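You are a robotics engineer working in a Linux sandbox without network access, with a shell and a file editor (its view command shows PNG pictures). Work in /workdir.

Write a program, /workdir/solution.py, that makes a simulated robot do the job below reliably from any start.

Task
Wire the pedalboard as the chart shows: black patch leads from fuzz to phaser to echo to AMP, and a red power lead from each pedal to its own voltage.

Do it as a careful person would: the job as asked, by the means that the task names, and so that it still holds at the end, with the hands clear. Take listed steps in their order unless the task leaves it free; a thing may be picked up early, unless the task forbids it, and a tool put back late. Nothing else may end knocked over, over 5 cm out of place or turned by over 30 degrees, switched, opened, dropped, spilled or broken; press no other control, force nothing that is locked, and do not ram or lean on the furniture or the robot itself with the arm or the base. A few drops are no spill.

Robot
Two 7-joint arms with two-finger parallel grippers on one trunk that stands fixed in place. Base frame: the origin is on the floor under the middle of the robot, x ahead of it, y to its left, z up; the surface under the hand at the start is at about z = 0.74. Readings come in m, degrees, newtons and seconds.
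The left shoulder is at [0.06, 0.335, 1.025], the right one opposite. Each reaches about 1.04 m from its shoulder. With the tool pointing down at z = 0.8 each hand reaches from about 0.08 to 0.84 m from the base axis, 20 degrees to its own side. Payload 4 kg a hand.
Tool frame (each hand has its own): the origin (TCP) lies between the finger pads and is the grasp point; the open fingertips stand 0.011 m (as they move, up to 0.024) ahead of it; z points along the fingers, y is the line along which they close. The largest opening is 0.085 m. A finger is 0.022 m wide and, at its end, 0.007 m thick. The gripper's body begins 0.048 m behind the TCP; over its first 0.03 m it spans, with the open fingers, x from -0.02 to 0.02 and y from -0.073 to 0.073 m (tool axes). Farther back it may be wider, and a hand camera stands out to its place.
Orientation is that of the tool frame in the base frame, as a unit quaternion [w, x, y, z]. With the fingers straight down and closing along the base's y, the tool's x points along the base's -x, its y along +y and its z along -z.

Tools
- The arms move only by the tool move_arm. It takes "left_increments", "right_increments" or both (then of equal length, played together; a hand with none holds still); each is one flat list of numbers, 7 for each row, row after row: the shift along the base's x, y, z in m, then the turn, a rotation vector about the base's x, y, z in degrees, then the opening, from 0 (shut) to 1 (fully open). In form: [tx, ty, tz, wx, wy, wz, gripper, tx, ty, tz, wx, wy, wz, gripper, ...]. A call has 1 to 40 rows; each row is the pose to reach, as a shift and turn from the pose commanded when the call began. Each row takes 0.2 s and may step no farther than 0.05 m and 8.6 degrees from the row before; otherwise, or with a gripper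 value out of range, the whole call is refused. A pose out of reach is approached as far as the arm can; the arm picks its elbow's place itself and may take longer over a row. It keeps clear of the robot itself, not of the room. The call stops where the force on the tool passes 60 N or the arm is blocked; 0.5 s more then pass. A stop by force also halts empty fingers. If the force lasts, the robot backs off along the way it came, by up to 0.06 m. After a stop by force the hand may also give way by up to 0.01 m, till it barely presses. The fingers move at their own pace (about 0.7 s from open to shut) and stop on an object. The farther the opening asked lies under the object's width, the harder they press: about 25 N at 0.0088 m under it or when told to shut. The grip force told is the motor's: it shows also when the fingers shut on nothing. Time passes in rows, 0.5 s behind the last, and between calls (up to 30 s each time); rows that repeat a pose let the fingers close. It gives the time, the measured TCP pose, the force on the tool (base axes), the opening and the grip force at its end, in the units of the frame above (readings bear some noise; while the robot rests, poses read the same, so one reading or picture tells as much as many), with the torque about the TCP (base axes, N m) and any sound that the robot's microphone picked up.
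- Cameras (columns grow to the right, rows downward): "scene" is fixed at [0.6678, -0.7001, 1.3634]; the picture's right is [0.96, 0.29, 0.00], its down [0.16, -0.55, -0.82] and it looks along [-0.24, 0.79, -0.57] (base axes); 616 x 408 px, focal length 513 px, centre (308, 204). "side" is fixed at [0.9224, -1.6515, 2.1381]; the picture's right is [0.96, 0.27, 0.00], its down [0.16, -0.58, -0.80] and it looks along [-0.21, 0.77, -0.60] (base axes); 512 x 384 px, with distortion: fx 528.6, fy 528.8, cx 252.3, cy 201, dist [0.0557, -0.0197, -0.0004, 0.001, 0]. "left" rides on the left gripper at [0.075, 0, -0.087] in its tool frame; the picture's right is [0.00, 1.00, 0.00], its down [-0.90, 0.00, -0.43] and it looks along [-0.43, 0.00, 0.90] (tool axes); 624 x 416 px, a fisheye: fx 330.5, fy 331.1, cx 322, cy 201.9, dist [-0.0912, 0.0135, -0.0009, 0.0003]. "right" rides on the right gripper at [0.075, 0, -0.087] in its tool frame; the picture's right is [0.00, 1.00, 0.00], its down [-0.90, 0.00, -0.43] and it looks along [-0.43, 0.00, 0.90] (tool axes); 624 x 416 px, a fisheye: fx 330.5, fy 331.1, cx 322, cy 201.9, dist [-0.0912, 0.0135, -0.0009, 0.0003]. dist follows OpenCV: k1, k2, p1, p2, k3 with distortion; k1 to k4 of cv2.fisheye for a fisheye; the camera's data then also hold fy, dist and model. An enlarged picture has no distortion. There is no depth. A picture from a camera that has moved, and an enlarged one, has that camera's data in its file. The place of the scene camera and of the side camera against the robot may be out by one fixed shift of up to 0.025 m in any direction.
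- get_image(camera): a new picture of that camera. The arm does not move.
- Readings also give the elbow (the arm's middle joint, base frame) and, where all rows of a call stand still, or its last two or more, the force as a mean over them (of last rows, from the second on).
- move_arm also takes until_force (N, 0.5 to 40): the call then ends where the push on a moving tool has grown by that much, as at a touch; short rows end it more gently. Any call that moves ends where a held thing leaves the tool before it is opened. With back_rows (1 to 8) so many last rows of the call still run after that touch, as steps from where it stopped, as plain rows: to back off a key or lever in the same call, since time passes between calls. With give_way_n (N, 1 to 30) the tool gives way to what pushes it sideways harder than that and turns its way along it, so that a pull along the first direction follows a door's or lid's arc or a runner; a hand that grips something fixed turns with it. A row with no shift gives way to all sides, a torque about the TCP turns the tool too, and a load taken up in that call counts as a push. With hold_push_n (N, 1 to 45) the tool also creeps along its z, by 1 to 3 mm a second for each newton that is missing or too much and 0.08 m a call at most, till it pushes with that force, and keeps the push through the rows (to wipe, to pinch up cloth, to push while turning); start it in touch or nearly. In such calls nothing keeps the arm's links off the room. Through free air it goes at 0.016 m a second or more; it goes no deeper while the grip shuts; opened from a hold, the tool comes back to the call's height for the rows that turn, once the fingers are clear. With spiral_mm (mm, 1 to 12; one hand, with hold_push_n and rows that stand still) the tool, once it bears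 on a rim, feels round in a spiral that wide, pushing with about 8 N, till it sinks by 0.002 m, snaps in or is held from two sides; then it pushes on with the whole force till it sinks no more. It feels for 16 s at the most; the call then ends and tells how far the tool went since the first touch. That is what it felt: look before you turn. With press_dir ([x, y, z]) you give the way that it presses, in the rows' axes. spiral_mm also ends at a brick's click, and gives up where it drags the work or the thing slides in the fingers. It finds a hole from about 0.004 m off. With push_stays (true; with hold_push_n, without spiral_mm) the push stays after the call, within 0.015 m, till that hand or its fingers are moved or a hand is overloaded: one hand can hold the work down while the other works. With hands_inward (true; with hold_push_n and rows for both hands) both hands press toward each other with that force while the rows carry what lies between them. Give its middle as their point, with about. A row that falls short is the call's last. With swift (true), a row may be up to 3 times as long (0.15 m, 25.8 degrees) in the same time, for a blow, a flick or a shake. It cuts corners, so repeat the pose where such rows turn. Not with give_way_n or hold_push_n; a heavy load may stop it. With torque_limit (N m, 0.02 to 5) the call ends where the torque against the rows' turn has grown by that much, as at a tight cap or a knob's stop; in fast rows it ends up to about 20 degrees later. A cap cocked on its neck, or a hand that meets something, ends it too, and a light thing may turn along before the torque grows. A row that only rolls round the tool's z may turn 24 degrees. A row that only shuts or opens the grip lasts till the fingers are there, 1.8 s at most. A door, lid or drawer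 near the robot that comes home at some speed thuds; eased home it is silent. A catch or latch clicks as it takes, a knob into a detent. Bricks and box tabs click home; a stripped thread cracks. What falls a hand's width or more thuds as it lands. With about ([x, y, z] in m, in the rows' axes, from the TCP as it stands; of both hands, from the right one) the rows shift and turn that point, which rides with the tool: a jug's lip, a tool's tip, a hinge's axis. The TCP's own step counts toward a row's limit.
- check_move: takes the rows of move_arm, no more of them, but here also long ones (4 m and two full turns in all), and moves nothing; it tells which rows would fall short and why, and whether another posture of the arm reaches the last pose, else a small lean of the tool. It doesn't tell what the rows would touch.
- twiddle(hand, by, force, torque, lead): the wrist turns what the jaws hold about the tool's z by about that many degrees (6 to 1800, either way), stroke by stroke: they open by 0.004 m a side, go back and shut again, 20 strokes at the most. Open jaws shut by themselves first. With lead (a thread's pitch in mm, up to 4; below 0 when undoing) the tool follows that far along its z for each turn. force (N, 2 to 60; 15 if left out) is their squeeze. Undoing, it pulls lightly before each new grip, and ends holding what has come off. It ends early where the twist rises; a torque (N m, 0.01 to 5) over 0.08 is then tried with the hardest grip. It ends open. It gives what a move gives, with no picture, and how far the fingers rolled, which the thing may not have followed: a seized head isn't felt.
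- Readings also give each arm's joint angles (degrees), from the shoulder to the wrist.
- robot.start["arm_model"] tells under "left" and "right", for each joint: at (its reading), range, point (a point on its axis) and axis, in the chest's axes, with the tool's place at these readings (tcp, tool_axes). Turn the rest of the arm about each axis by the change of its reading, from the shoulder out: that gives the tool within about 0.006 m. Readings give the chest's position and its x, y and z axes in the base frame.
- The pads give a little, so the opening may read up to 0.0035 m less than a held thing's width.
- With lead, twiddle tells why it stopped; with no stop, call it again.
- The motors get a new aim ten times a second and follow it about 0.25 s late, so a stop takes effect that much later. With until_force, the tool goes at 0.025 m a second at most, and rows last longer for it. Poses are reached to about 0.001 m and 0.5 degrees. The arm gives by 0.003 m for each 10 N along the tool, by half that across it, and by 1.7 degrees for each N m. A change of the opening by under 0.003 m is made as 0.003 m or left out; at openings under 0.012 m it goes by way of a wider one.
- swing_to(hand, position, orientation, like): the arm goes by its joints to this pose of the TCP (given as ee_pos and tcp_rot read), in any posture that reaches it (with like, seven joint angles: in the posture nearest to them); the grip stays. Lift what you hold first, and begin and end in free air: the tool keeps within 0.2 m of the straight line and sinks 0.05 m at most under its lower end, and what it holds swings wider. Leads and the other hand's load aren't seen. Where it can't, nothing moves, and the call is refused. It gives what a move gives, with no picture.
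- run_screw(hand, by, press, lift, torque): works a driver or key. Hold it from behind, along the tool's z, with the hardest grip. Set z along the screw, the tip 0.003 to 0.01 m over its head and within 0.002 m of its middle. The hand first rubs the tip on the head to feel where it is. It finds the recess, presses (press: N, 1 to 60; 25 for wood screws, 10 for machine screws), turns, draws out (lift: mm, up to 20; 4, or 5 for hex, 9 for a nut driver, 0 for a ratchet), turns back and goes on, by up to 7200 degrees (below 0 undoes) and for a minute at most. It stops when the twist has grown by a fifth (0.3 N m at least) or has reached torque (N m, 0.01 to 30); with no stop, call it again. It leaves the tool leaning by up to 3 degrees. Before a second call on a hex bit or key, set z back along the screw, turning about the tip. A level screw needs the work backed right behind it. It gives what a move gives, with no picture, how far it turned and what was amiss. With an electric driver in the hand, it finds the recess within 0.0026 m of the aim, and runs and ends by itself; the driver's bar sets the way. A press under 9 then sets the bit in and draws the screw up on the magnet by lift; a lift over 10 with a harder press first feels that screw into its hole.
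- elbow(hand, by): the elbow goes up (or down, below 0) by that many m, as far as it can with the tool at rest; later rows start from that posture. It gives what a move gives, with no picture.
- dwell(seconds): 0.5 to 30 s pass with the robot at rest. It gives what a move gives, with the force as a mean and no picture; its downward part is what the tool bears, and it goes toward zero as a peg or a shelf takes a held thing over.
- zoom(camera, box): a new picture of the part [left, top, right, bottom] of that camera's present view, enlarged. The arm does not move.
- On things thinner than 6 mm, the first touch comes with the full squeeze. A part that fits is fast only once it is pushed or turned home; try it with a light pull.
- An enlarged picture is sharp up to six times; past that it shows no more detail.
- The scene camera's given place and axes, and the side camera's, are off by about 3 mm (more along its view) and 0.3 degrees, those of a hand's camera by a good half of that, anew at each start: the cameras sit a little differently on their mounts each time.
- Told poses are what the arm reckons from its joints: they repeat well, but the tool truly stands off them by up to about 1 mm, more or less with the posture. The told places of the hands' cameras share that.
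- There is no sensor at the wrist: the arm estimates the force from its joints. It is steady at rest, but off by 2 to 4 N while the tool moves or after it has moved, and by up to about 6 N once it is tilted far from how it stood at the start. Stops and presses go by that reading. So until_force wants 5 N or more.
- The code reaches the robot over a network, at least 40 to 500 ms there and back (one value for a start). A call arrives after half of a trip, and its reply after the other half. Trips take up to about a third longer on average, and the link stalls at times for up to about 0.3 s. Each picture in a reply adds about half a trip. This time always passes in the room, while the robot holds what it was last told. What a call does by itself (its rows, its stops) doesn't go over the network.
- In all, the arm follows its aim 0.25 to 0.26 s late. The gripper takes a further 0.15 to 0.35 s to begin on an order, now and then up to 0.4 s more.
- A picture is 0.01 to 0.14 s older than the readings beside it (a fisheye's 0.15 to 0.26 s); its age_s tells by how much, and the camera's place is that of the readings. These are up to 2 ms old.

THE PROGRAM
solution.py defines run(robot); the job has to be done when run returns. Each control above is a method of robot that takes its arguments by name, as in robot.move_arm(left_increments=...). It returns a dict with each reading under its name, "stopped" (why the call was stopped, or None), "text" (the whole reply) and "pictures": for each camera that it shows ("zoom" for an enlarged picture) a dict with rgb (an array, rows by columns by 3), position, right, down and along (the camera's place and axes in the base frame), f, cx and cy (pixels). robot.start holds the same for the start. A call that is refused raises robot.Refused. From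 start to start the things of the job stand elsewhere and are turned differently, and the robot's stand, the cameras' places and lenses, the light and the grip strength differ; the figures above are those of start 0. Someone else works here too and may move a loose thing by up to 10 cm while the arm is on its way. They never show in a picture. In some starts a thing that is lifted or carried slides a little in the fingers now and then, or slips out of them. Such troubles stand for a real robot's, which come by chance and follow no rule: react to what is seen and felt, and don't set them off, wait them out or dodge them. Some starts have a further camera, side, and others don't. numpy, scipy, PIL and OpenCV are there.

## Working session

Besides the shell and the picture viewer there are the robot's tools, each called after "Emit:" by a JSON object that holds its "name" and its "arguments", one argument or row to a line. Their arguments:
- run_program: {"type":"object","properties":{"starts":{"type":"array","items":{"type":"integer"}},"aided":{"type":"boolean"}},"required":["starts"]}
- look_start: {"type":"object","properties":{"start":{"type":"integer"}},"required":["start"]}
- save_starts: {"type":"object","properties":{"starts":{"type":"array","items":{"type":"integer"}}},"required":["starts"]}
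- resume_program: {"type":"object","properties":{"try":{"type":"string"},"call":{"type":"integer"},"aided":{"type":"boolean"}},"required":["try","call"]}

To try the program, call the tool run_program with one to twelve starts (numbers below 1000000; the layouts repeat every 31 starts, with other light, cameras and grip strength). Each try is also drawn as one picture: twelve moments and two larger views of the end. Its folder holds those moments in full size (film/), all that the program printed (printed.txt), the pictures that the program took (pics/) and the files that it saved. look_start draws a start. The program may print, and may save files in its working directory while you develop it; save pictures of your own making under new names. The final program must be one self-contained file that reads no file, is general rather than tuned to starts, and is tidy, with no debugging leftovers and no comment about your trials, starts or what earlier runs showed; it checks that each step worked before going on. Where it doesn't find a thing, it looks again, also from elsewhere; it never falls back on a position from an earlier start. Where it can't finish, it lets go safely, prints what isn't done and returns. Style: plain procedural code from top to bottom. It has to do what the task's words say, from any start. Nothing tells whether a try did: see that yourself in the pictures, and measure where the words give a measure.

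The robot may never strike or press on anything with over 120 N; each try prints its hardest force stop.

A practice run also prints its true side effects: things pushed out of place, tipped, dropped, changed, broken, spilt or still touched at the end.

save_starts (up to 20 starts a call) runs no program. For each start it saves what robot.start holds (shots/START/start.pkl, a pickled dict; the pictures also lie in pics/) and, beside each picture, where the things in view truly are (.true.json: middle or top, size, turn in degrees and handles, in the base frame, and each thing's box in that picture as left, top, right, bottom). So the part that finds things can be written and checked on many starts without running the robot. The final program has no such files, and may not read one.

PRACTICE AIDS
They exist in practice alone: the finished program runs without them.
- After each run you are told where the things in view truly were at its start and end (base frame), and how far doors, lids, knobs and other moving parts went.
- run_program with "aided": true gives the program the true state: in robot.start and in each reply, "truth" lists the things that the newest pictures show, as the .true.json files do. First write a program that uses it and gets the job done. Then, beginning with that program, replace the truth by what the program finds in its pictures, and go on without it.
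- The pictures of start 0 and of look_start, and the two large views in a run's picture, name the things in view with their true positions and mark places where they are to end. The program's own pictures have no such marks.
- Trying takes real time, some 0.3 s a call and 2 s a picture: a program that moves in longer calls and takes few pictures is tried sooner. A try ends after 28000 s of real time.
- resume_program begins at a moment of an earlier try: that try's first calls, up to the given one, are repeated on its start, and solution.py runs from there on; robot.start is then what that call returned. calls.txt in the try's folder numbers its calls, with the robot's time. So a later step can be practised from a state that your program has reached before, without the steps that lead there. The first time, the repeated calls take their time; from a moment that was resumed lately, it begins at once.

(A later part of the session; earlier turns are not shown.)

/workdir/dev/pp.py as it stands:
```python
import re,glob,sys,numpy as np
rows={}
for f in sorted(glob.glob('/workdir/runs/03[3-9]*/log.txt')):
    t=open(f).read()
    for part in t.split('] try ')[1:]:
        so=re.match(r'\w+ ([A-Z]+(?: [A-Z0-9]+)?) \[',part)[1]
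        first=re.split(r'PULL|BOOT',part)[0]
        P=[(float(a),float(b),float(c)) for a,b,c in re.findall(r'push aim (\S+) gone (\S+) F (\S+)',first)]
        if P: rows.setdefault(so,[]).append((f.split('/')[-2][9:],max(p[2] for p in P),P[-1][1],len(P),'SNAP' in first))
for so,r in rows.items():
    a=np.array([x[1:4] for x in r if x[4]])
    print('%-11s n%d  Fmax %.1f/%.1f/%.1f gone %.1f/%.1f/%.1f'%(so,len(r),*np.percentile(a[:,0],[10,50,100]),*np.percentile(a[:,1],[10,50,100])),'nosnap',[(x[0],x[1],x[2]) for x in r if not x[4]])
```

Emit:
{"name": "run_program", "arguments": {
  "starts": [6035,6037,6038,6039,6040,6042,6043,6044,6015,6024,6032,6018]
}}

```text
start 6035: the program ran to its end; ended at 1054 s after 446 calls; force stops 0; side effects: none; picture: runs/039_start6035/film.png
truly, at the start (base frame, m): patch lead middle [0.372, 0.03, 0.743]; patch plug middle [0.44, -0.055, 0.746], turned -132.0 degrees; patch plug middle [0.464, -0.029, 0.746], turned -132.0 degrees; patch lead middle [0.429, 0.096, 0.743]; patch plug middle [0.49, 0.006, 0.746], turned -137.0 degrees; patch plug middle [0.516, 0.03, 0.746], turned -137.0 degrees; patch lead middle [0.501, 0.174, 0.743]; patch plug middle [0.555, 0.08, 0.746], turned -141.0 degrees; patch plug middle [0.582, 0.102, 0.746], turned -141.0 degrees; power lead middle [0.58, -0.181, 0.743]; power plug middle [0.502, -0.12, 0.745], turned 42.0 degrees; power plug middle [0.528, -0.097, 0.745], turned 42.0 degrees; power lead middle [0.757, -0.132, 0.744]; power plug middle [0.688, -0.065, 0.745], turned 42.0 degrees; power plug middle [0.715, -0.041, 0.745], turned 41.0 degrees; power lead middle [0.701, -0.067, 0.742]
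truly, at the end (base frame, m): patch lead middle [0.69, -0.066, 0.779]; patch plug middle [0.712, 0.053, 0.786], turned 124.0 degrees; patch plug middle [0.799, -0.034, 0.786], turned -46.0 degrees; patch lead middle [0.619, 0.027, 0.778]; patch plug middle [0.601, 0.163, 0.786], turned -37.0 degrees; patch plug middle [0.751, 0.014, 0.786], turned -46.0 degrees; patch lead middle [0.464, 0.156, 0.771]; patch plug middle [0.517, 0.249, 0.786], turned -31.0 degrees; patch plug middle [0.552, 0.211, 0.786], turned -45.0 degrees; power lead middle [0.503, 0.14, 0.787]; power plug middle [0.633, 0.118, 0.786], turned -53.0 degrees; power plug middle [0.486, 0.265, 0.786], turned -44.0 degrees; power lead middle [0.646, -0.021, 0.784]; power plug middle [0.657, 0.094, 0.786], turned 102.0 degrees; power plug middle [0.768, -0.018, 0.785], turned -54.0 degrees; power lead middle [0.586, 0.056, 0.786]
All six leads are connected.
{'SEATED': 12, 'SHIFT': 2} cpu 130

start 6037: the program ran to its end; ended at 1156 s after 488 calls; force stops 0; side effects: none; picture: runs/039_start6037/film.png
truly, at the start (base frame, m): patch lead middle [0.259, -0.158, 0.743]; patch plug middle [0.232, -0.264, 0.746], turned 175.0 degrees; patch plug middle [0.267, -0.267, 0.746], turned 175.0 degrees; patch lead middle [0.317, -0.157, 0.743]; patch plug middle [0.3, -0.264, 0.746], turned -180.0 degrees; patch plug middle [0.335, -0.264, 0.746], turned -180.0 degrees; patch lead middle [0.466, -0.097, 0.743]; patch plug middle [0.413, -0.192, 0.746], turned 158.0 degrees; patch plug middle [0.446, -0.205, 0.746], turned 158.0 degrees; power lead middle [0.221, -0.559, 0.743]; power plug middle [0.239, -0.462, 0.745], turned -21.0 degrees; power plug middle [0.272,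 -0.475, 0.745], turned -21.0 degrees; power lead middle [0.404, -0.422, 0.743]; power plug middle [0.374, -0.328, 0.745], turned 8.0 degrees; power plug middle [0.408, -0.323, 0.745], turned 7.0 degrees; power lead middle [0.448, -0.534, 0.743]
truly, at the end (base frame, m): patch lead middle [0.372, -0.502, 0.774]; patch plug middle [0.474, -0.563, 0.786], turned 89.0 degrees; patch plug middle [0.476, -0.441, 0.786], turned -88.0 degrees; patch lead middle [0.392, -0.387, 0.771]; patch plug middle [0.475, -0.284, 0.786], turned 90.0 degrees; patch plug middle [0.476, -0.495, 0.786], turned -48.0 degrees; patch lead middle [0.391, -0.227, 0.772]; patch plug middle [0.476, -0.215, 0.786], turned 65.0 degrees; patch plug middle [0.476, -0.164, 0.786], turned -90.0 degrees; power lead middle [0.376, -0.452, 0.778]; power plug middle [0.466, -0.372, 0.786], turned 88.0 degrees; power plug middle [0.464, -0.529, 0.786], turned -113.0 degrees; power lead middle [0.391, -0.239, 0.764]; power plug middle [0.467, -0.131, 0.786], turned 118.0 degrees; power plug middle [0.465, -0.338, 0.786], turned -105.0 degrees; power lead middle [0.389, -0.348, 0.77]
All six leads are connected.
{'SEATED': 12, 'SHIFT': 3} cpu 138

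start 6038: the program ran to its end; ended at 1081 s after 429 calls; force stops 0; side effects: none; picture: runs/039_start6038/film.png
truly, at the start (base frame, m): patch lead middle [0.301, 0.076, 0.743]; patch plug middle [0.378, -0.001, 0.746], turned -126.0 degrees; patch plug middle [0.399, 0.028, 0.746], turned -126.0 degrees; patch lead middle [0.349, 0.182, 0.743]; patch plug middle [0.402, 0.087, 0.746], turned -142.0 degrees; patch plug middle [0.43, 0.109, 0.746], turned -142.0 degrees; patch lead middle [0.461, 0.205, 0.743]; patch plug middle [0.534, 0.124, 0.746], turned -129.0 degrees; patch plug middle [0.556, 0.152, 0.746], turned -129.0 degrees; power lead middle [0.594, -0.209, 0.743]; power plug middle [0.515, -0.149, 0.745], turned 42.0 degrees; power plug middle [0.546, -0.121, 0.745], turned 37.0 degrees; power lead middle [0.507, -0.118, 0.743]; power plug middle [0.454, -0.034, 0.745], turned 22.0 degrees; power plug middle [0.487, -0.021, 0.745], turned -49.0 degrees; power lead middle [0.711, -0.052, 0.743]
truly, at the end (base frame, m): patch lead middle [0.662, -0.034, 0.775]; patch plug middle [0.681, 0.085, 0.786], turned -34.0 degrees; patch plug middle [0.771, 0.002, 0.786], turned -44.0 degrees; patch lead middle [0.592, 0.062, 0.77]; patch plug middle [0.566, 0.192, 0.786], turned -37.0 degrees; patch plug middle [0.721, 0.048, 0.786], turned -43.0 degrees; patch lead middle [0.429, 0.178, 0.772]; patch plug middle [0.478, 0.274, 0.786], turned -39.0 degrees; patch plug middle [0.515, 0.238, 0.786], turned -43.0 degrees; power lead middle [0.625, 0.004, 0.787]; power plug middle [0.624, 0.124, 0.786], turned -41.0 degrees; power plug middle [0.739, 0.018, 0.785], turned -49.0 degrees; power lead middle [0.531, 0.09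, 0.776]; power plug middle [0.534, 0.208, 0.786], turned 152.0 degrees; power plug middle [0.649, 0.101, 0.786], turned -45.0 degrees; power lead middle [0.468, 0.166, 0.783]
All six leads are connected.
{'SEATED': 12, 'SHIFT': 1, 'BOOT': 1} cpu 131

start 6039: the program ran to its end; ended at 972 s after 396 calls; force stops 0; side effects: none; picture: runs/039_start6039/film.png
truly, at the start (base frame, m): patch lead middle [0.347, 0.16, 0.743]; patch plug middle [0.396, 0.063, 0.746], turned -144.0 degrees; patch plug middle [0.424, 0.083, 0.746], turned -145.0 degrees; patch lead middle [0.424, 0.157, 0.743]; patch plug middle [0.487, 0.068, 0.746], turned -135.0 degrees; patch plug middle [0.512, 0.093, 0.746], turned -136.0 degrees; patch lead middle [0.439, 0.213, 0.743]; patch plug middle [0.517, 0.136, 0.746], turned -125.0 degrees; patch plug middle [0.537, 0.165, 0.746], turned -125.0 degrees; power lead middle [0.58, -0.11, 0.743]; power plug middle [0.506, -0.044, 0.745], turned 38.0 degrees; power plug middle [0.534, -0.023, 0.745], turned 38.0 degrees; power lead middle [0.663, -0.052, 0.743]; power plug middle [0.576, -0.005, 0.745], turned 51.0 degrees; power plug middle [0.598, 0.022, 0.745], turned 51.0 degrees; power lead middle [0.711, -0.009, 0.743]
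truly, at the end (base frame, m): patch lead middle [0.717, -0.021, 0.775]; patch plug middle [0.722, 0.097, 0.786], turned -33.0 degrees; patch plug middle [0.82, 0.024, 0.786], turned -37.0 degrees; patch lead middle [0.63, 0.059, 0.768]; patch plug middle [0.766, 0.065, 0.786], turned -24.0 degrees; patch plug middle [0.596, 0.191, 0.786], turned -22.0 degrees; patch lead middle [0.464, 0.161, 0.772]; patch plug middle [0.5, 0.263, 0.786], turned -31.0 degrees; patch plug middle [0.542, 0.232, 0.786], turned -38.0 degrees; power lead middle [0.677, 0.011, 0.789]; power plug middle [0.787, 0.036, 0.786], turned 147.0 degrees; power plug middle [0.661, 0.13, 0.786], turned -71.0 degrees; power lead middle [0.572, 0.086, 0.771]; power plug middle [0.562, 0.203, 0.786], turned -93.0 degrees; power plug middle [0.688, 0.109, 0.786], turned -38.0 degrees; power lead middle [0.505, 0.15, 0.78]
All six leads are connected.
{'SEATED': 12} cpu 119

start 6040: the program ran to its end; ended at 1084 s after 448 calls; force stops 0; side effects: none; picture: runs/039_start6040/film.png
truly, at the start (base frame, m): patch lead middle [0.26, 0.106, 0.743]; patch plug middle [0.318, 0.013, 0.747], turned 84.0 degrees; patch plug middle [0.344, 0.038, 0.746], turned 41.0 degrees; patch lead middle [0.347, -0.001, 0.743]; patch plug middle [0.434, -0.066, 0.746], turned -118.0 degrees; patch plug middle [0.45, -0.035, 0.746], turned -118.0 degrees; patch lead middle [0.413, 0.058, 0.743]; patch plug middle [0.496, -0.012, 0.746], turned -121.0 degrees; patch plug middle [0.514, 0.018, 0.746], turned -121.0 degrees; power lead middle [0.542, -0.225, 0.743]; power plug middle [0.461, -0.169, 0.745], turned 45.0 degrees; power plug middle [0.485, -0.144, 0.745], turned 45.0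 degrees; power lead middle [0.625, -0.146, 0.743]; power plug middle [0.53, -0.119, 0.745], turned 64.0 degrees; power plug middle [0.545, -0.088, 0.745], turned 64.0 degrees; power lead middle [0.749, -0.121, 0.742]
truly, at the end (base frame, m): patch lead middle [0.642, -0.124, 0.766]; patch plug middle [0.756, -0.095, 0.786], turned 134.0 degrees; patch plug middle [0.669, -0.009, 0.786], turned -42.0 degrees; patch lead middle [0.58, -0.029, 0.77]; patch plug middle [0.555, 0.1, 0.786], turned -40.0 degrees; patch plug middle [0.708, -0.047, 0.786], turned -44.0 degrees; patch lead middle [0.421, 0.088, 0.77]; patch plug middle [0.469, 0.183, 0.786], turned -39.0 degrees; patch plug middle [0.506, 0.147, 0.786], turned -44.0 degrees; power lead middle [0.603, -0.073, 0.791]; power plug middle [0.725, -0.078, 0.786], turned -65.0 degrees; power plug middle [0.613, 0.031, 0.786], turned -44.0 degrees; power lead middle [0.519, -0.002, 0.774]; power plug middle [0.524, 0.116, 0.786], turned -57.0 degrees; power plug middle [0.637, 0.008, 0.786], turned -46.0 degrees; power lead middle [0.462, 0.076, 0.779]
All six leads are connected.
{'SEATED': 12, 'SHIFT': 2} cpu 128

start 6042: the program ran to its end; ended at 1021 s after 431 calls; force stops 0; side effects: none; picture: runs/039_start6042/film.png
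truly, at the start (base frame, m): patch lead middle [0.249, 0.084, 0.743]; patch plug middle [0.312, -0.004, 0.746], turned -135.0 degrees; patch plug middle [0.337, 0.021, 0.746], turned 45.0 degrees; patch lead middle [0.394, 0.035, 0.743]; patch plug middle [0.422, -0.07, 0.746], turned -156.0 degrees; patch plug middle [0.454, -0.056, 0.746], turned -156.0 degrees; patch lead middle [0.366, 0.135, 0.743]; patch plug middle [0.454, 0.07, 0.746], turned -117.0 degrees; patch plug middle [0.469, 0.101, 0.746], turned -117.0 degrees; power lead middle [0.632, -0.276, 0.743]; power plug middle [0.55, -0.232, 0.745], turned 66.0 degrees; power plug middle [0.564, -0.201, 0.745], turned -114.0 degrees; power lead middle [0.729, -0.215, 0.744]; power plug middle [0.65, -0.156, 0.746], turned 30.0 degrees; power plug middle [0.675, -0.132, 0.745], turned 45.0 degrees; power lead middle [0.6, -0.095, 0.743]
truly, at the end (base frame, m): patch lead middle [0.633, -0.123, 0.78]; patch plug middle [0.67, -0.022, 0.786], turned 133.0 degrees; patch plug middle [0.754, -0.112, 0.786], turned 125.0 degrees; patch lead middle [0.573, -0.041, 0.767]; patch plug middle [0.708, -0.062, 0.786], turned 131.0 degrees; patch plug middle [0.565, 0.095, 0.786], turned -37.0 degrees; patch lead middle [0.429, 0.096, 0.766]; patch plug middle [0.484, 0.183, 0.786], turned 97.0 degrees; patch plug middle [0.519, 0.145, 0.786], turned -47.0 degrees; power lead middle [0.518, 0.005, 0.768]; power plug middle [0.534, 0.113, 0.786], turned -62.0 degrees; power plug middle [0.641, -0.002, 0.786], turned -54.0 degrees; power lead middle [0.613, -0.102, 0.787]; power plug middle [0.618, 0.022, 0.785], turned 140.0 degrees; power plug middle [0.724, -0.094, 0.786], turned 134.0 degrees; power lead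 middle [0.482, 0.084, 0.78]
All six leads are connected.
{'SEATED': 12, 'SHIFT': 1} cpu 117

start 6043: the program ran to its end; ended at 994 s after 428 calls; force stops 0; side effects: none; picture: runs/039_start6043/film.png
truly, at the start (base frame, m): patch lead middle [0.255, 0.08, 0.743]; patch plug middle [0.316, -0.01, 0.746], turned -137.0 degrees; patch plug middle [0.341, 0.014, 0.747], turned 129.0 degrees; patch lead middle [0.358, 0.011, 0.743]; patch plug middle [0.431, -0.07, 0.746], turned -129.0 degrees; patch plug middle [0.453, -0.043, 0.746], turned -129.0 degrees; patch lead middle [0.438, 0.091, 0.743]; patch plug middle [0.48, -0.01, 0.746], turned -148.0 degrees; patch plug middle [0.509, 0.008, 0.746], turned -149.0 degrees; power lead middle [0.513, -0.247, 0.741]; power plug middle [0.47, -0.158, 0.745], turned -165.0 degrees; power plug middle [0.504, -0.149, 0.745], turned -165.0 degrees; power lead middle [0.617, -0.237, 0.743]; power plug middle [0.577, -0.146, 0.745], turned 13.0 degrees; power plug middle [0.611, -0.138, 0.745], turned 14.0 degrees; power lead middle [0.657, -0.107, 0.743]
truly, at the end (base frame, m): patch lead middle [0.556, -0.054, 0.773]; patch plug middle [0.531, 0.075, 0.786], turned -37.0 degrees; patch plug middle [0.685, -0.07, 0.786], turned -43.0 degrees; patch lead middle [0.628, -0.145, 0.772]; patch plug middle [0.646, -0.032, 0.786], turned -39.0 degrees; patch plug middle [0.735, -0.116, 0.786], turned -43.0 degrees; patch lead middle [0.395, 0.064, 0.767]; patch plug middle [0.442, 0.156, 0.786], turned 137.0 degrees; patch plug middle [0.48, 0.121, 0.786], turned -12.0 degrees; power lead middle [0.584, -0.109, 0.787]; power plug middle [0.704, -0.1, 0.786], turned 138.0 degrees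; power plug middle [0.588, 0.006, 0.786], turned 138.0 degrees; power lead middle [0.493, -0.022, 0.778]; power plug middle [0.614, -0.016, 0.786], turned 127.0 degrees; power plug middle [0.498, 0.09, 0.786], turned -42.0 degrees; power lead middle [0.437, 0.049, 0.764]
All six leads are connected.
{'SEATED': 12, 'SHIFT': 1} cpu 128

start 6044: the program ran to its end; ended at 1082 s after 437 calls; force stops 0; side effects: none; picture: runs/039_start6044/film.png
truly, at the start (base frame, m): patch lead middle [0.331, 0.046, 0.743]; patch plug middle [0.376, -0.053, 0.746], turned -146.0 degrees; patch plug middle [0.405, -0.033, 0.746], turned -146.0 degrees; patch lead middle [0.324, 0.152, 0.743]; patch plug middle [0.366, 0.051, 0.746], turned -149.0 degrees; patch plug middle [0.396, 0.07, 0.748], turned 134.0 degrees; patch lead middle [0.408, 0.076, 0.743]; patch plug middle [0.498, 0.016, 0.746], turned -114.0 degrees; patch plug middle [0.513, 0.048, 0.746], turned -115.0 degrees; power lead middle [0.51, -0.214, 0.743]; power plug middle [0.443, -0.141, 0.745], turned 32.0 degrees; power plug middle [0.473, -0.123, 0.745], turned 32.0 degrees; power lead middle [0.57, -0.141, 0.743]; power plug middle [0.488, -0.087, 0.745], turned 46.0 degrees; power plug middle [0.512, -0.062, 0.745], turned 46.0 degrees; power lead middle [0.693, -0.143, 0.743]
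truly, at the end (base frame, m): patch lead middle [0.647, -0.126, 0.784]; patch plug middle [0.667, -0.015, 0.786], turned -39.0 degrees; patch plug middle [0.758, -0.097, 0.786], turned -43.0 degrees; patch lead middle [0.571, -0.04, 0.775]; patch plug middle [0.552, 0.091, 0.786], turned 139.0 degrees; patch plug middle [0.708, -0.051, 0.786], turned 131.0 degrees; patch lead middle [0.448, 0.068, 0.769]; patch plug middle [0.501, 0.137, 0.786], turned 135.0 degrees; patch plug middle [0.463, 0.172, 0.786], turned 98.0 degrees; power lead middle [0.619, -0.102, 0.776]; power plug middle [0.61, 0.023, 0.786], turned 139.0 degrees; power plug middle [0.726, -0.083, 0.786], turned -86.0 degrees; power lead middle [0.516, -0.011, 0.776]; power plug middle [0.519, 0.107, 0.786], turned -178.0 degrees; power plug middle [0.635, 0.001, 0.786], turned -44.0 degrees; power lead middle [0.457, 0.055, 0.777]
All six leads are connected.
{'SEATED': 12, 'SHIFT': 2} cpu 144

start 6015: the program ran to its end; ended at 1005 s after 412 calls; force stops 0; side effects: none; picture: runs/039_start6015/film.png
truly, at the start (base frame, m): patch lead middle [0.303, 0.052, 0.743]; patch plug middle [0.354, -0.044, 0.746], turned -143.0 degrees; patch plug middle [0.382, -0.023, 0.746], turned -143.0 degrees; patch lead middle [0.377, 0.07, 0.743]; patch plug middle [0.444, -0.016, 0.746], turned -133.0 degrees; patch plug middle [0.467, 0.01, 0.746], turned -133.0 degrees; patch lead middle [0.439, 0.109, 0.743]; patch plug middle [0.504, 0.022, 0.746], turned -134.0 degrees; patch plug middle [0.528, 0.048, 0.746], turned -134.0 degrees; power lead middle [0.552, -0.257, 0.744]; power plug middle [0.485, -0.184, 0.745], turned -149.0 degrees; power plug middle [0.516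, -0.166, 0.745], turned -148.0 degrees; power lead middle [0.528, -0.182, 0.743]; power plug middle [0.455, -0.115, 0.745], turned 36.0 degrees; power plug middle [0.483, -0.094, 0.745], turned 36.0 degrees; power lead middle [0.687, -0.107, 0.743]
truly, at the end (base frame, m): patch lead middle [0.659, -0.143, 0.776]; patch plug middle [0.672, -0.025, 0.786], turned -39.0 degrees; patch plug middle [0.766, -0.104, 0.786], turned -41.0 degrees; patch lead middle [0.579, -0.059, 0.777]; patch plug middle [0.553, 0.076, 0.786], turned -36.0 degrees; patch plug middle [0.714, -0.061, 0.786], turned -41.0 degrees; patch lead middle [0.445, 0.049, 0.78]; patch plug middle [0.46, 0.153, 0.786], turned -38.0 degrees; patch plug middle [0.5, 0.12, 0.786], turned -41.0 degrees; power lead middle [0.613, -0.103, 0.787]; power plug middle [0.734, -0.09, 0.786], turned -45.0 degrees; power plug middle [0.613, 0.011, 0.786], turned -36.0 degrees; power lead middle [0.525, -0.031, 0.781]; power plug middle [0.52, 0.091, 0.786], turned 141.0 degrees; power plug middle [0.639, -0.011, 0.786], turned 148.0 degrees; power lead middle [0.465, 0.036, 0.779]
All six leads are connected.
{'SEATED': 12} cpu 110

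start 6024: the program ran to its end; ended at 1651 s after 624 calls; force stops 0; side effects: none; picture: runs/039_start6024/film.png
truly, at the start (base frame, m): patch lead middle [0.262, -0.15, 0.743]; patch plug middle [0.219, -0.25, 0.746], turned 166.0 degrees; patch plug middle [0.253, -0.259, 0.746], turned 166.0 degrees; patch lead middle [0.325, -0.137, 0.743]; patch plug middle [0.302, -0.244, 0.746], turned 177.0 degrees; patch plug middle [0.337, -0.245, 0.746], turned 177.0 degrees; patch lead middle [0.385, -0.115, 0.743]; patch plug middle [0.368, -0.223, 0.746], turned 180.0 degrees; patch plug middle [0.403, -0.223, 0.746], turned 180.0 degrees; power lead middle [0.254, -0.462, 0.743]; power plug middle [0.215, -0.372, 0.745], turned 13.0 degrees; power plug middle [0.249, -0.364, 0.745], turned 13.0 degrees; power lead middle [0.333, -0.443, 0.743]; power plug middle [0.301, -0.351, 0.745], turned 11.0 degrees; power plug middle [0.335, -0.344, 0.745], turned -169.0 degrees; power lead middle [0.402, -0.498, 0.742]
truly, at the end (base frame, m): patch lead middle [0.327, -0.454, 0.777]; patch plug middle [0.431, -0.517, 0.786], turned 89.0 degrees; patch plug middle [0.429, -0.394, 0.786], turned 88.0 degrees; patch lead middle [0.345, -0.341, 0.776]; patch plug middle [0.429, -0.237, 0.786], turned 92.0 degrees; patch plug middle [0.431, -0.449, 0.786], turned 87.0 degrees; patch lead middle [0.324, -0.143, 0.768]; patch plug middle [0.429, -0.169, 0.786], turned 69.0 degrees; patch plug middle [0.43, -0.117, 0.786], turned -88.0 degrees; power lead middle [0.333, -0.287, 0.781]; power plug middle [0.42, -0.36, 0.785], turned 86.0 degrees; power plug middle [0.42, -0.203, 0.786], turned 95.0 degrees; power lead middle [0.342, -0.428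, 0.778]; power plug middle [0.42, -0.326, 0.786], turned 91.0 degrees; power plug middle [0.421, -0.483, 0.786], turned 90.0 degrees; power lead middle [0.343, -0.194, 0.781]
All six leads are connected.
{'SEATED': 12, 'FAILED': 2, 'SHIFT': 5} cpu 181

start 6032: the program ran to its end; ended at 1154 s after 459 calls; force stops 0; side effects: none; picture: runs/039_start6032/film.png
truly, at the start (base frame, m): patch lead middle [0.27, -0.031, 0.743]; patch plug middle [0.266, -0.14, 0.746], turned -173.0 degrees; patch plug middle [0.303, -0.135, 0.747], turned 94.0 degrees; patch lead middle [0.317, -0.146, 0.743]; patch plug middle [0.336, -0.253, 0.746], turned -161.0 degrees; patch plug middle [0.369, -0.242, 0.746], turned -161.0 degrees; patch lead middle [0.44, -0.078, 0.743]; patch plug middle [0.444, -0.186, 0.746], turned -169.0 degrees; patch plug middle [0.479, -0.179, 0.746], turned -169.0 degrees; power lead middle [0.266, -0.424, 0.743]; power plug middle [0.269, -0.325, 0.745], turned -12.0 degrees; power plug middle [0.303, -0.332, 0.745], turned -12.0 degrees; power lead middle [0.378, -0.488, 0.743]; power plug middle [0.342, -0.396, 0.745], turned 11.0 degrees; power plug middle [0.376, -0.389, 0.745], turned 11.0 degrees; power lead middle [0.434, -0.389, 0.743]
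truly, at the end (base frame, m): patch lead middle [0.44, -0.346, 0.773]; patch plug middle [0.518, -0.233, 0.786], turned -83.0 degrees; patch plug middle [0.529, -0.444, 0.786], turned -88.0 degrees; patch lead middle [0.428, -0.456, 0.768]; patch plug middle [0.533, -0.512, 0.786], turned 90.0 degrees; patch plug middle [0.525, -0.39, 0.786], turned -80.0 degrees; patch lead middle [0.413, -0.145, 0.766]; patch plug middle [0.511, -0.113, 0.786], turned -78.0 degrees; patch plug middle [0.514, -0.165, 0.786], turned -87.0 degrees; power lead middle [0.43, -0.407, 0.772]; power plug middle [0.513, -0.322, 0.786], turned 95.0 degrees; power plug middle [0.521, -0.479, 0.786], turned -143.0 degrees; power lead middle [0.421, -0.283, 0.776]; power plug middle [0.505, -0.2, 0.786], turned -80.0 degrees; power plug middle [0.513, -0.356, 0.786], turned -89.0 degrees; power lead middle [0.427, -0.187, 0.775]
All six leads are connected.
{'SEATED': 12, 'SHIFT': 1} cpu 119

start 6018: the program ran to its end; ended at 1256 s after 487 calls; force stops 0; side effects: none; picture: runs/039_start6018/film.png
truly, at the start (base frame, m): patch lead middle [0.263, -0.125, 0.743]; patch plug middle [0.227, -0.228, 0.746], turned 169.0 degrees; patch plug middle [0.262, -0.234, 0.746], turned 170.0 degrees; patch lead middle [0.313, -0.162, 0.743]; patch plug middle [0.301, -0.271, 0.746], turned -177.0 degrees; patch plug middle [0.336, -0.267, 0.746], turned -177.0 degrees; patch lead middle [0.426, -0.188, 0.743]; patch plug middle [0.417, -0.297, 0.746], turned -175.0 degrees; patch plug middle [0.452, -0.294, 0.746], turned -175.0 degrees; power lead middle [0.222, -0.581, 0.743]; power plug middle [0.236, -0.484, 0.745], turned -19.0 degrees; power plug middle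 [0.269, -0.495, 0.745], turned -19.0 degrees; power lead middle [0.333, -0.457, 0.745]; power plug middle [0.272, -0.377, 0.745], turned 27.0 degrees; power plug middle [0.303, -0.364, 0.745], turned 25.0 degrees; power lead middle [0.393, -0.51, 0.744]
truly, at the end (base frame, m): patch lead middle [0.371, -0.489, 0.769]; patch plug middle [0.472, -0.552, 0.786], turned 88.0 degrees; patch plug middle [0.474, -0.43, 0.786], turned 81.0 degrees; patch lead middle [0.391, -0.374, 0.777]; patch plug middle [0.477, -0.273, 0.786], turned 90.0 degrees; patch plug middle [0.474, -0.484, 0.786], turned 79.0 degrees; patch lead middle [0.378, -0.181, 0.769]; patch plug middle [0.479, -0.153, 0.786], turned -85.0 degrees; patch plug middle [0.478, -0.205, 0.786], turned -91.0 degrees; power lead middle [0.375, -0.438, 0.78]; power plug middle [0.464, -0.361, 0.786], turned 91.0 degrees; power plug middle [0.463, -0.518, 0.786], turned -99.0 degrees; power lead middle [0.409, -0.309, 0.772]; power plug middle [0.465, -0.395, 0.786], turned -91.0 degrees; power plug middle [0.468, -0.238, 0.786], turned 109.0 degrees; power lead middle [0.392, -0.231, 0.782]
All six leads are connected.
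{'SEATED': 12, 'SHIFT': 2} cpu 128
```

```bash
cd /workdir; cd dev; python lg.py 039_start6024; python lg.py '039*' | grep -c THUD; python lg.py '039*' | grep -o "go![0-9]*" | wc -l; python pp.py | grep -o "('60[0-9][0-9]', [^)]*)"; grep "go failed\|FAILED\|carried False" ../runs/039_start6024/log.txt | cut -c1-330
```

```text
039_start6024  | 14:PHASERIN@163,68 | 67:FUZZOUT@-3,197 | 106:way@355,43/4>264,75 | 123:way@299,101/4>540,182 | 144:ECHOIN@184,98 | 191:shift@226,76/-29>176,104 go!196 | 208:PHASEROUT@187,97 | 244:AMP@199,180 | 293:ECHOOUT@474,94 | 327:FUZZ9V@281,73 | 369:L SUPPLY9V@125,186 | 406:PHASER18V@419,124 go!415 FAILED[420] | 424:PHASER18V@419,126 go!432 FAILED[437] | 441:L PHASER18V@313,193 chk! | 441:L PHASER18V@313,193 chk! | 441:L PHASER18V@313,193 chk! | 441:L PHASER18V@325,226 chk! | 441:L PHASER18V@325,226 chk! | 441:shift@325,192/12>173,175 | 471:PHASER18V@174,178 | 513:L SUPPLY18V@253,194 | 549:shift@530,195/4>468,183 | 565:ECHO12V@474,185 | 599:SUPPLY12V@374,171 

0
3
('6038', 11.3, 27.9)
[196] go failed right (array([ 0.3577, -0.2741,  0.7633]), array([62.,  0.,  0.])) [ 0.358  -0.2747  0.764 ] [-18.5, 40.5, -40.0, 132.5, -118.3, -28.4, -10.9] ["stopped in row 6 (right hand): the force on the tool changed by as much as was asked; the commanded pose now lies on the row's line, as far along as the tool got"]
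[415] go failed right (array([ 0.3103, -0.4689,  0.8839]), array([86.6,  8. ,  0. ])) [ 0.3141 -0.4678  0.8785] [-86.1, 33.2, -69.6, 124.6, -149.0, -48.9, 84.5] ["stopped in row 4 (right hand): the force on the tool changed by as much as was asked; the commanded pose now lies on the row's line, as far along as the tool got"]
[415] carried False 0.0109 [0.3, 0.2, -4.9] [-86.1, 33.2, -69.6, 124.6, -149.0, -48.9, 84.5]
[420] FAILED PHASER 18V 1101.2
[432] go failed right (array([ 0.3082, -0.4671,  0.9185]), array([86.8,  0. ,  0. ])) [ 0.3114 -0.4666  0.875 ] [-84.8, 38.4, -81.0, 128.7, -131.7, -54.6, 60.5] ["stopped in row 9 (right hand): the force on the tool changed by as much as was asked; the commanded pose now lies on the row's line, as far along as the tool got"]
[432] carried False 0.0109 [5.9, -1.0, -5.8] [-84.8, 38.4, -81.0, 128.7, -131.7, -54.6, 60.5]
[437] FAILED PHASER 18V 1150.7
```

```bash
cd /workdir && ls && cat dev/build.sh && grep -n "snags" src/*.py && wc -l src/*.py
```

```text
__pycache__
dev
pics
runs
shots
solution.py
src
start0
#!/bin/bash
# build.sh [final]
cd /workdir
if [ "$1" = final ]; then cat src/*.py | grep -v '#D$' > solution.py; else cat src/*.py dev/debug.py > solution.py; fi
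python3 -m py_compile solution.py && wc -l solution.py
src/e_act.py:258:        job['snags'].append(grip['socket'])
src/e_act.py:470:                  and tries[kind, index] < 20 and sum(map(job['snags'].count, WIRING[kind][index])) < 3]
src/e_act.py:491:           'failed': [], 'snags': [], 'stuck': {}, 'hoists': {},
  284 src/a_base.py
   79 src/b_board.py
  312 src/c_leads.py
  403 src/d_plan.py
  506 src/e_act.py
 1584 total
```

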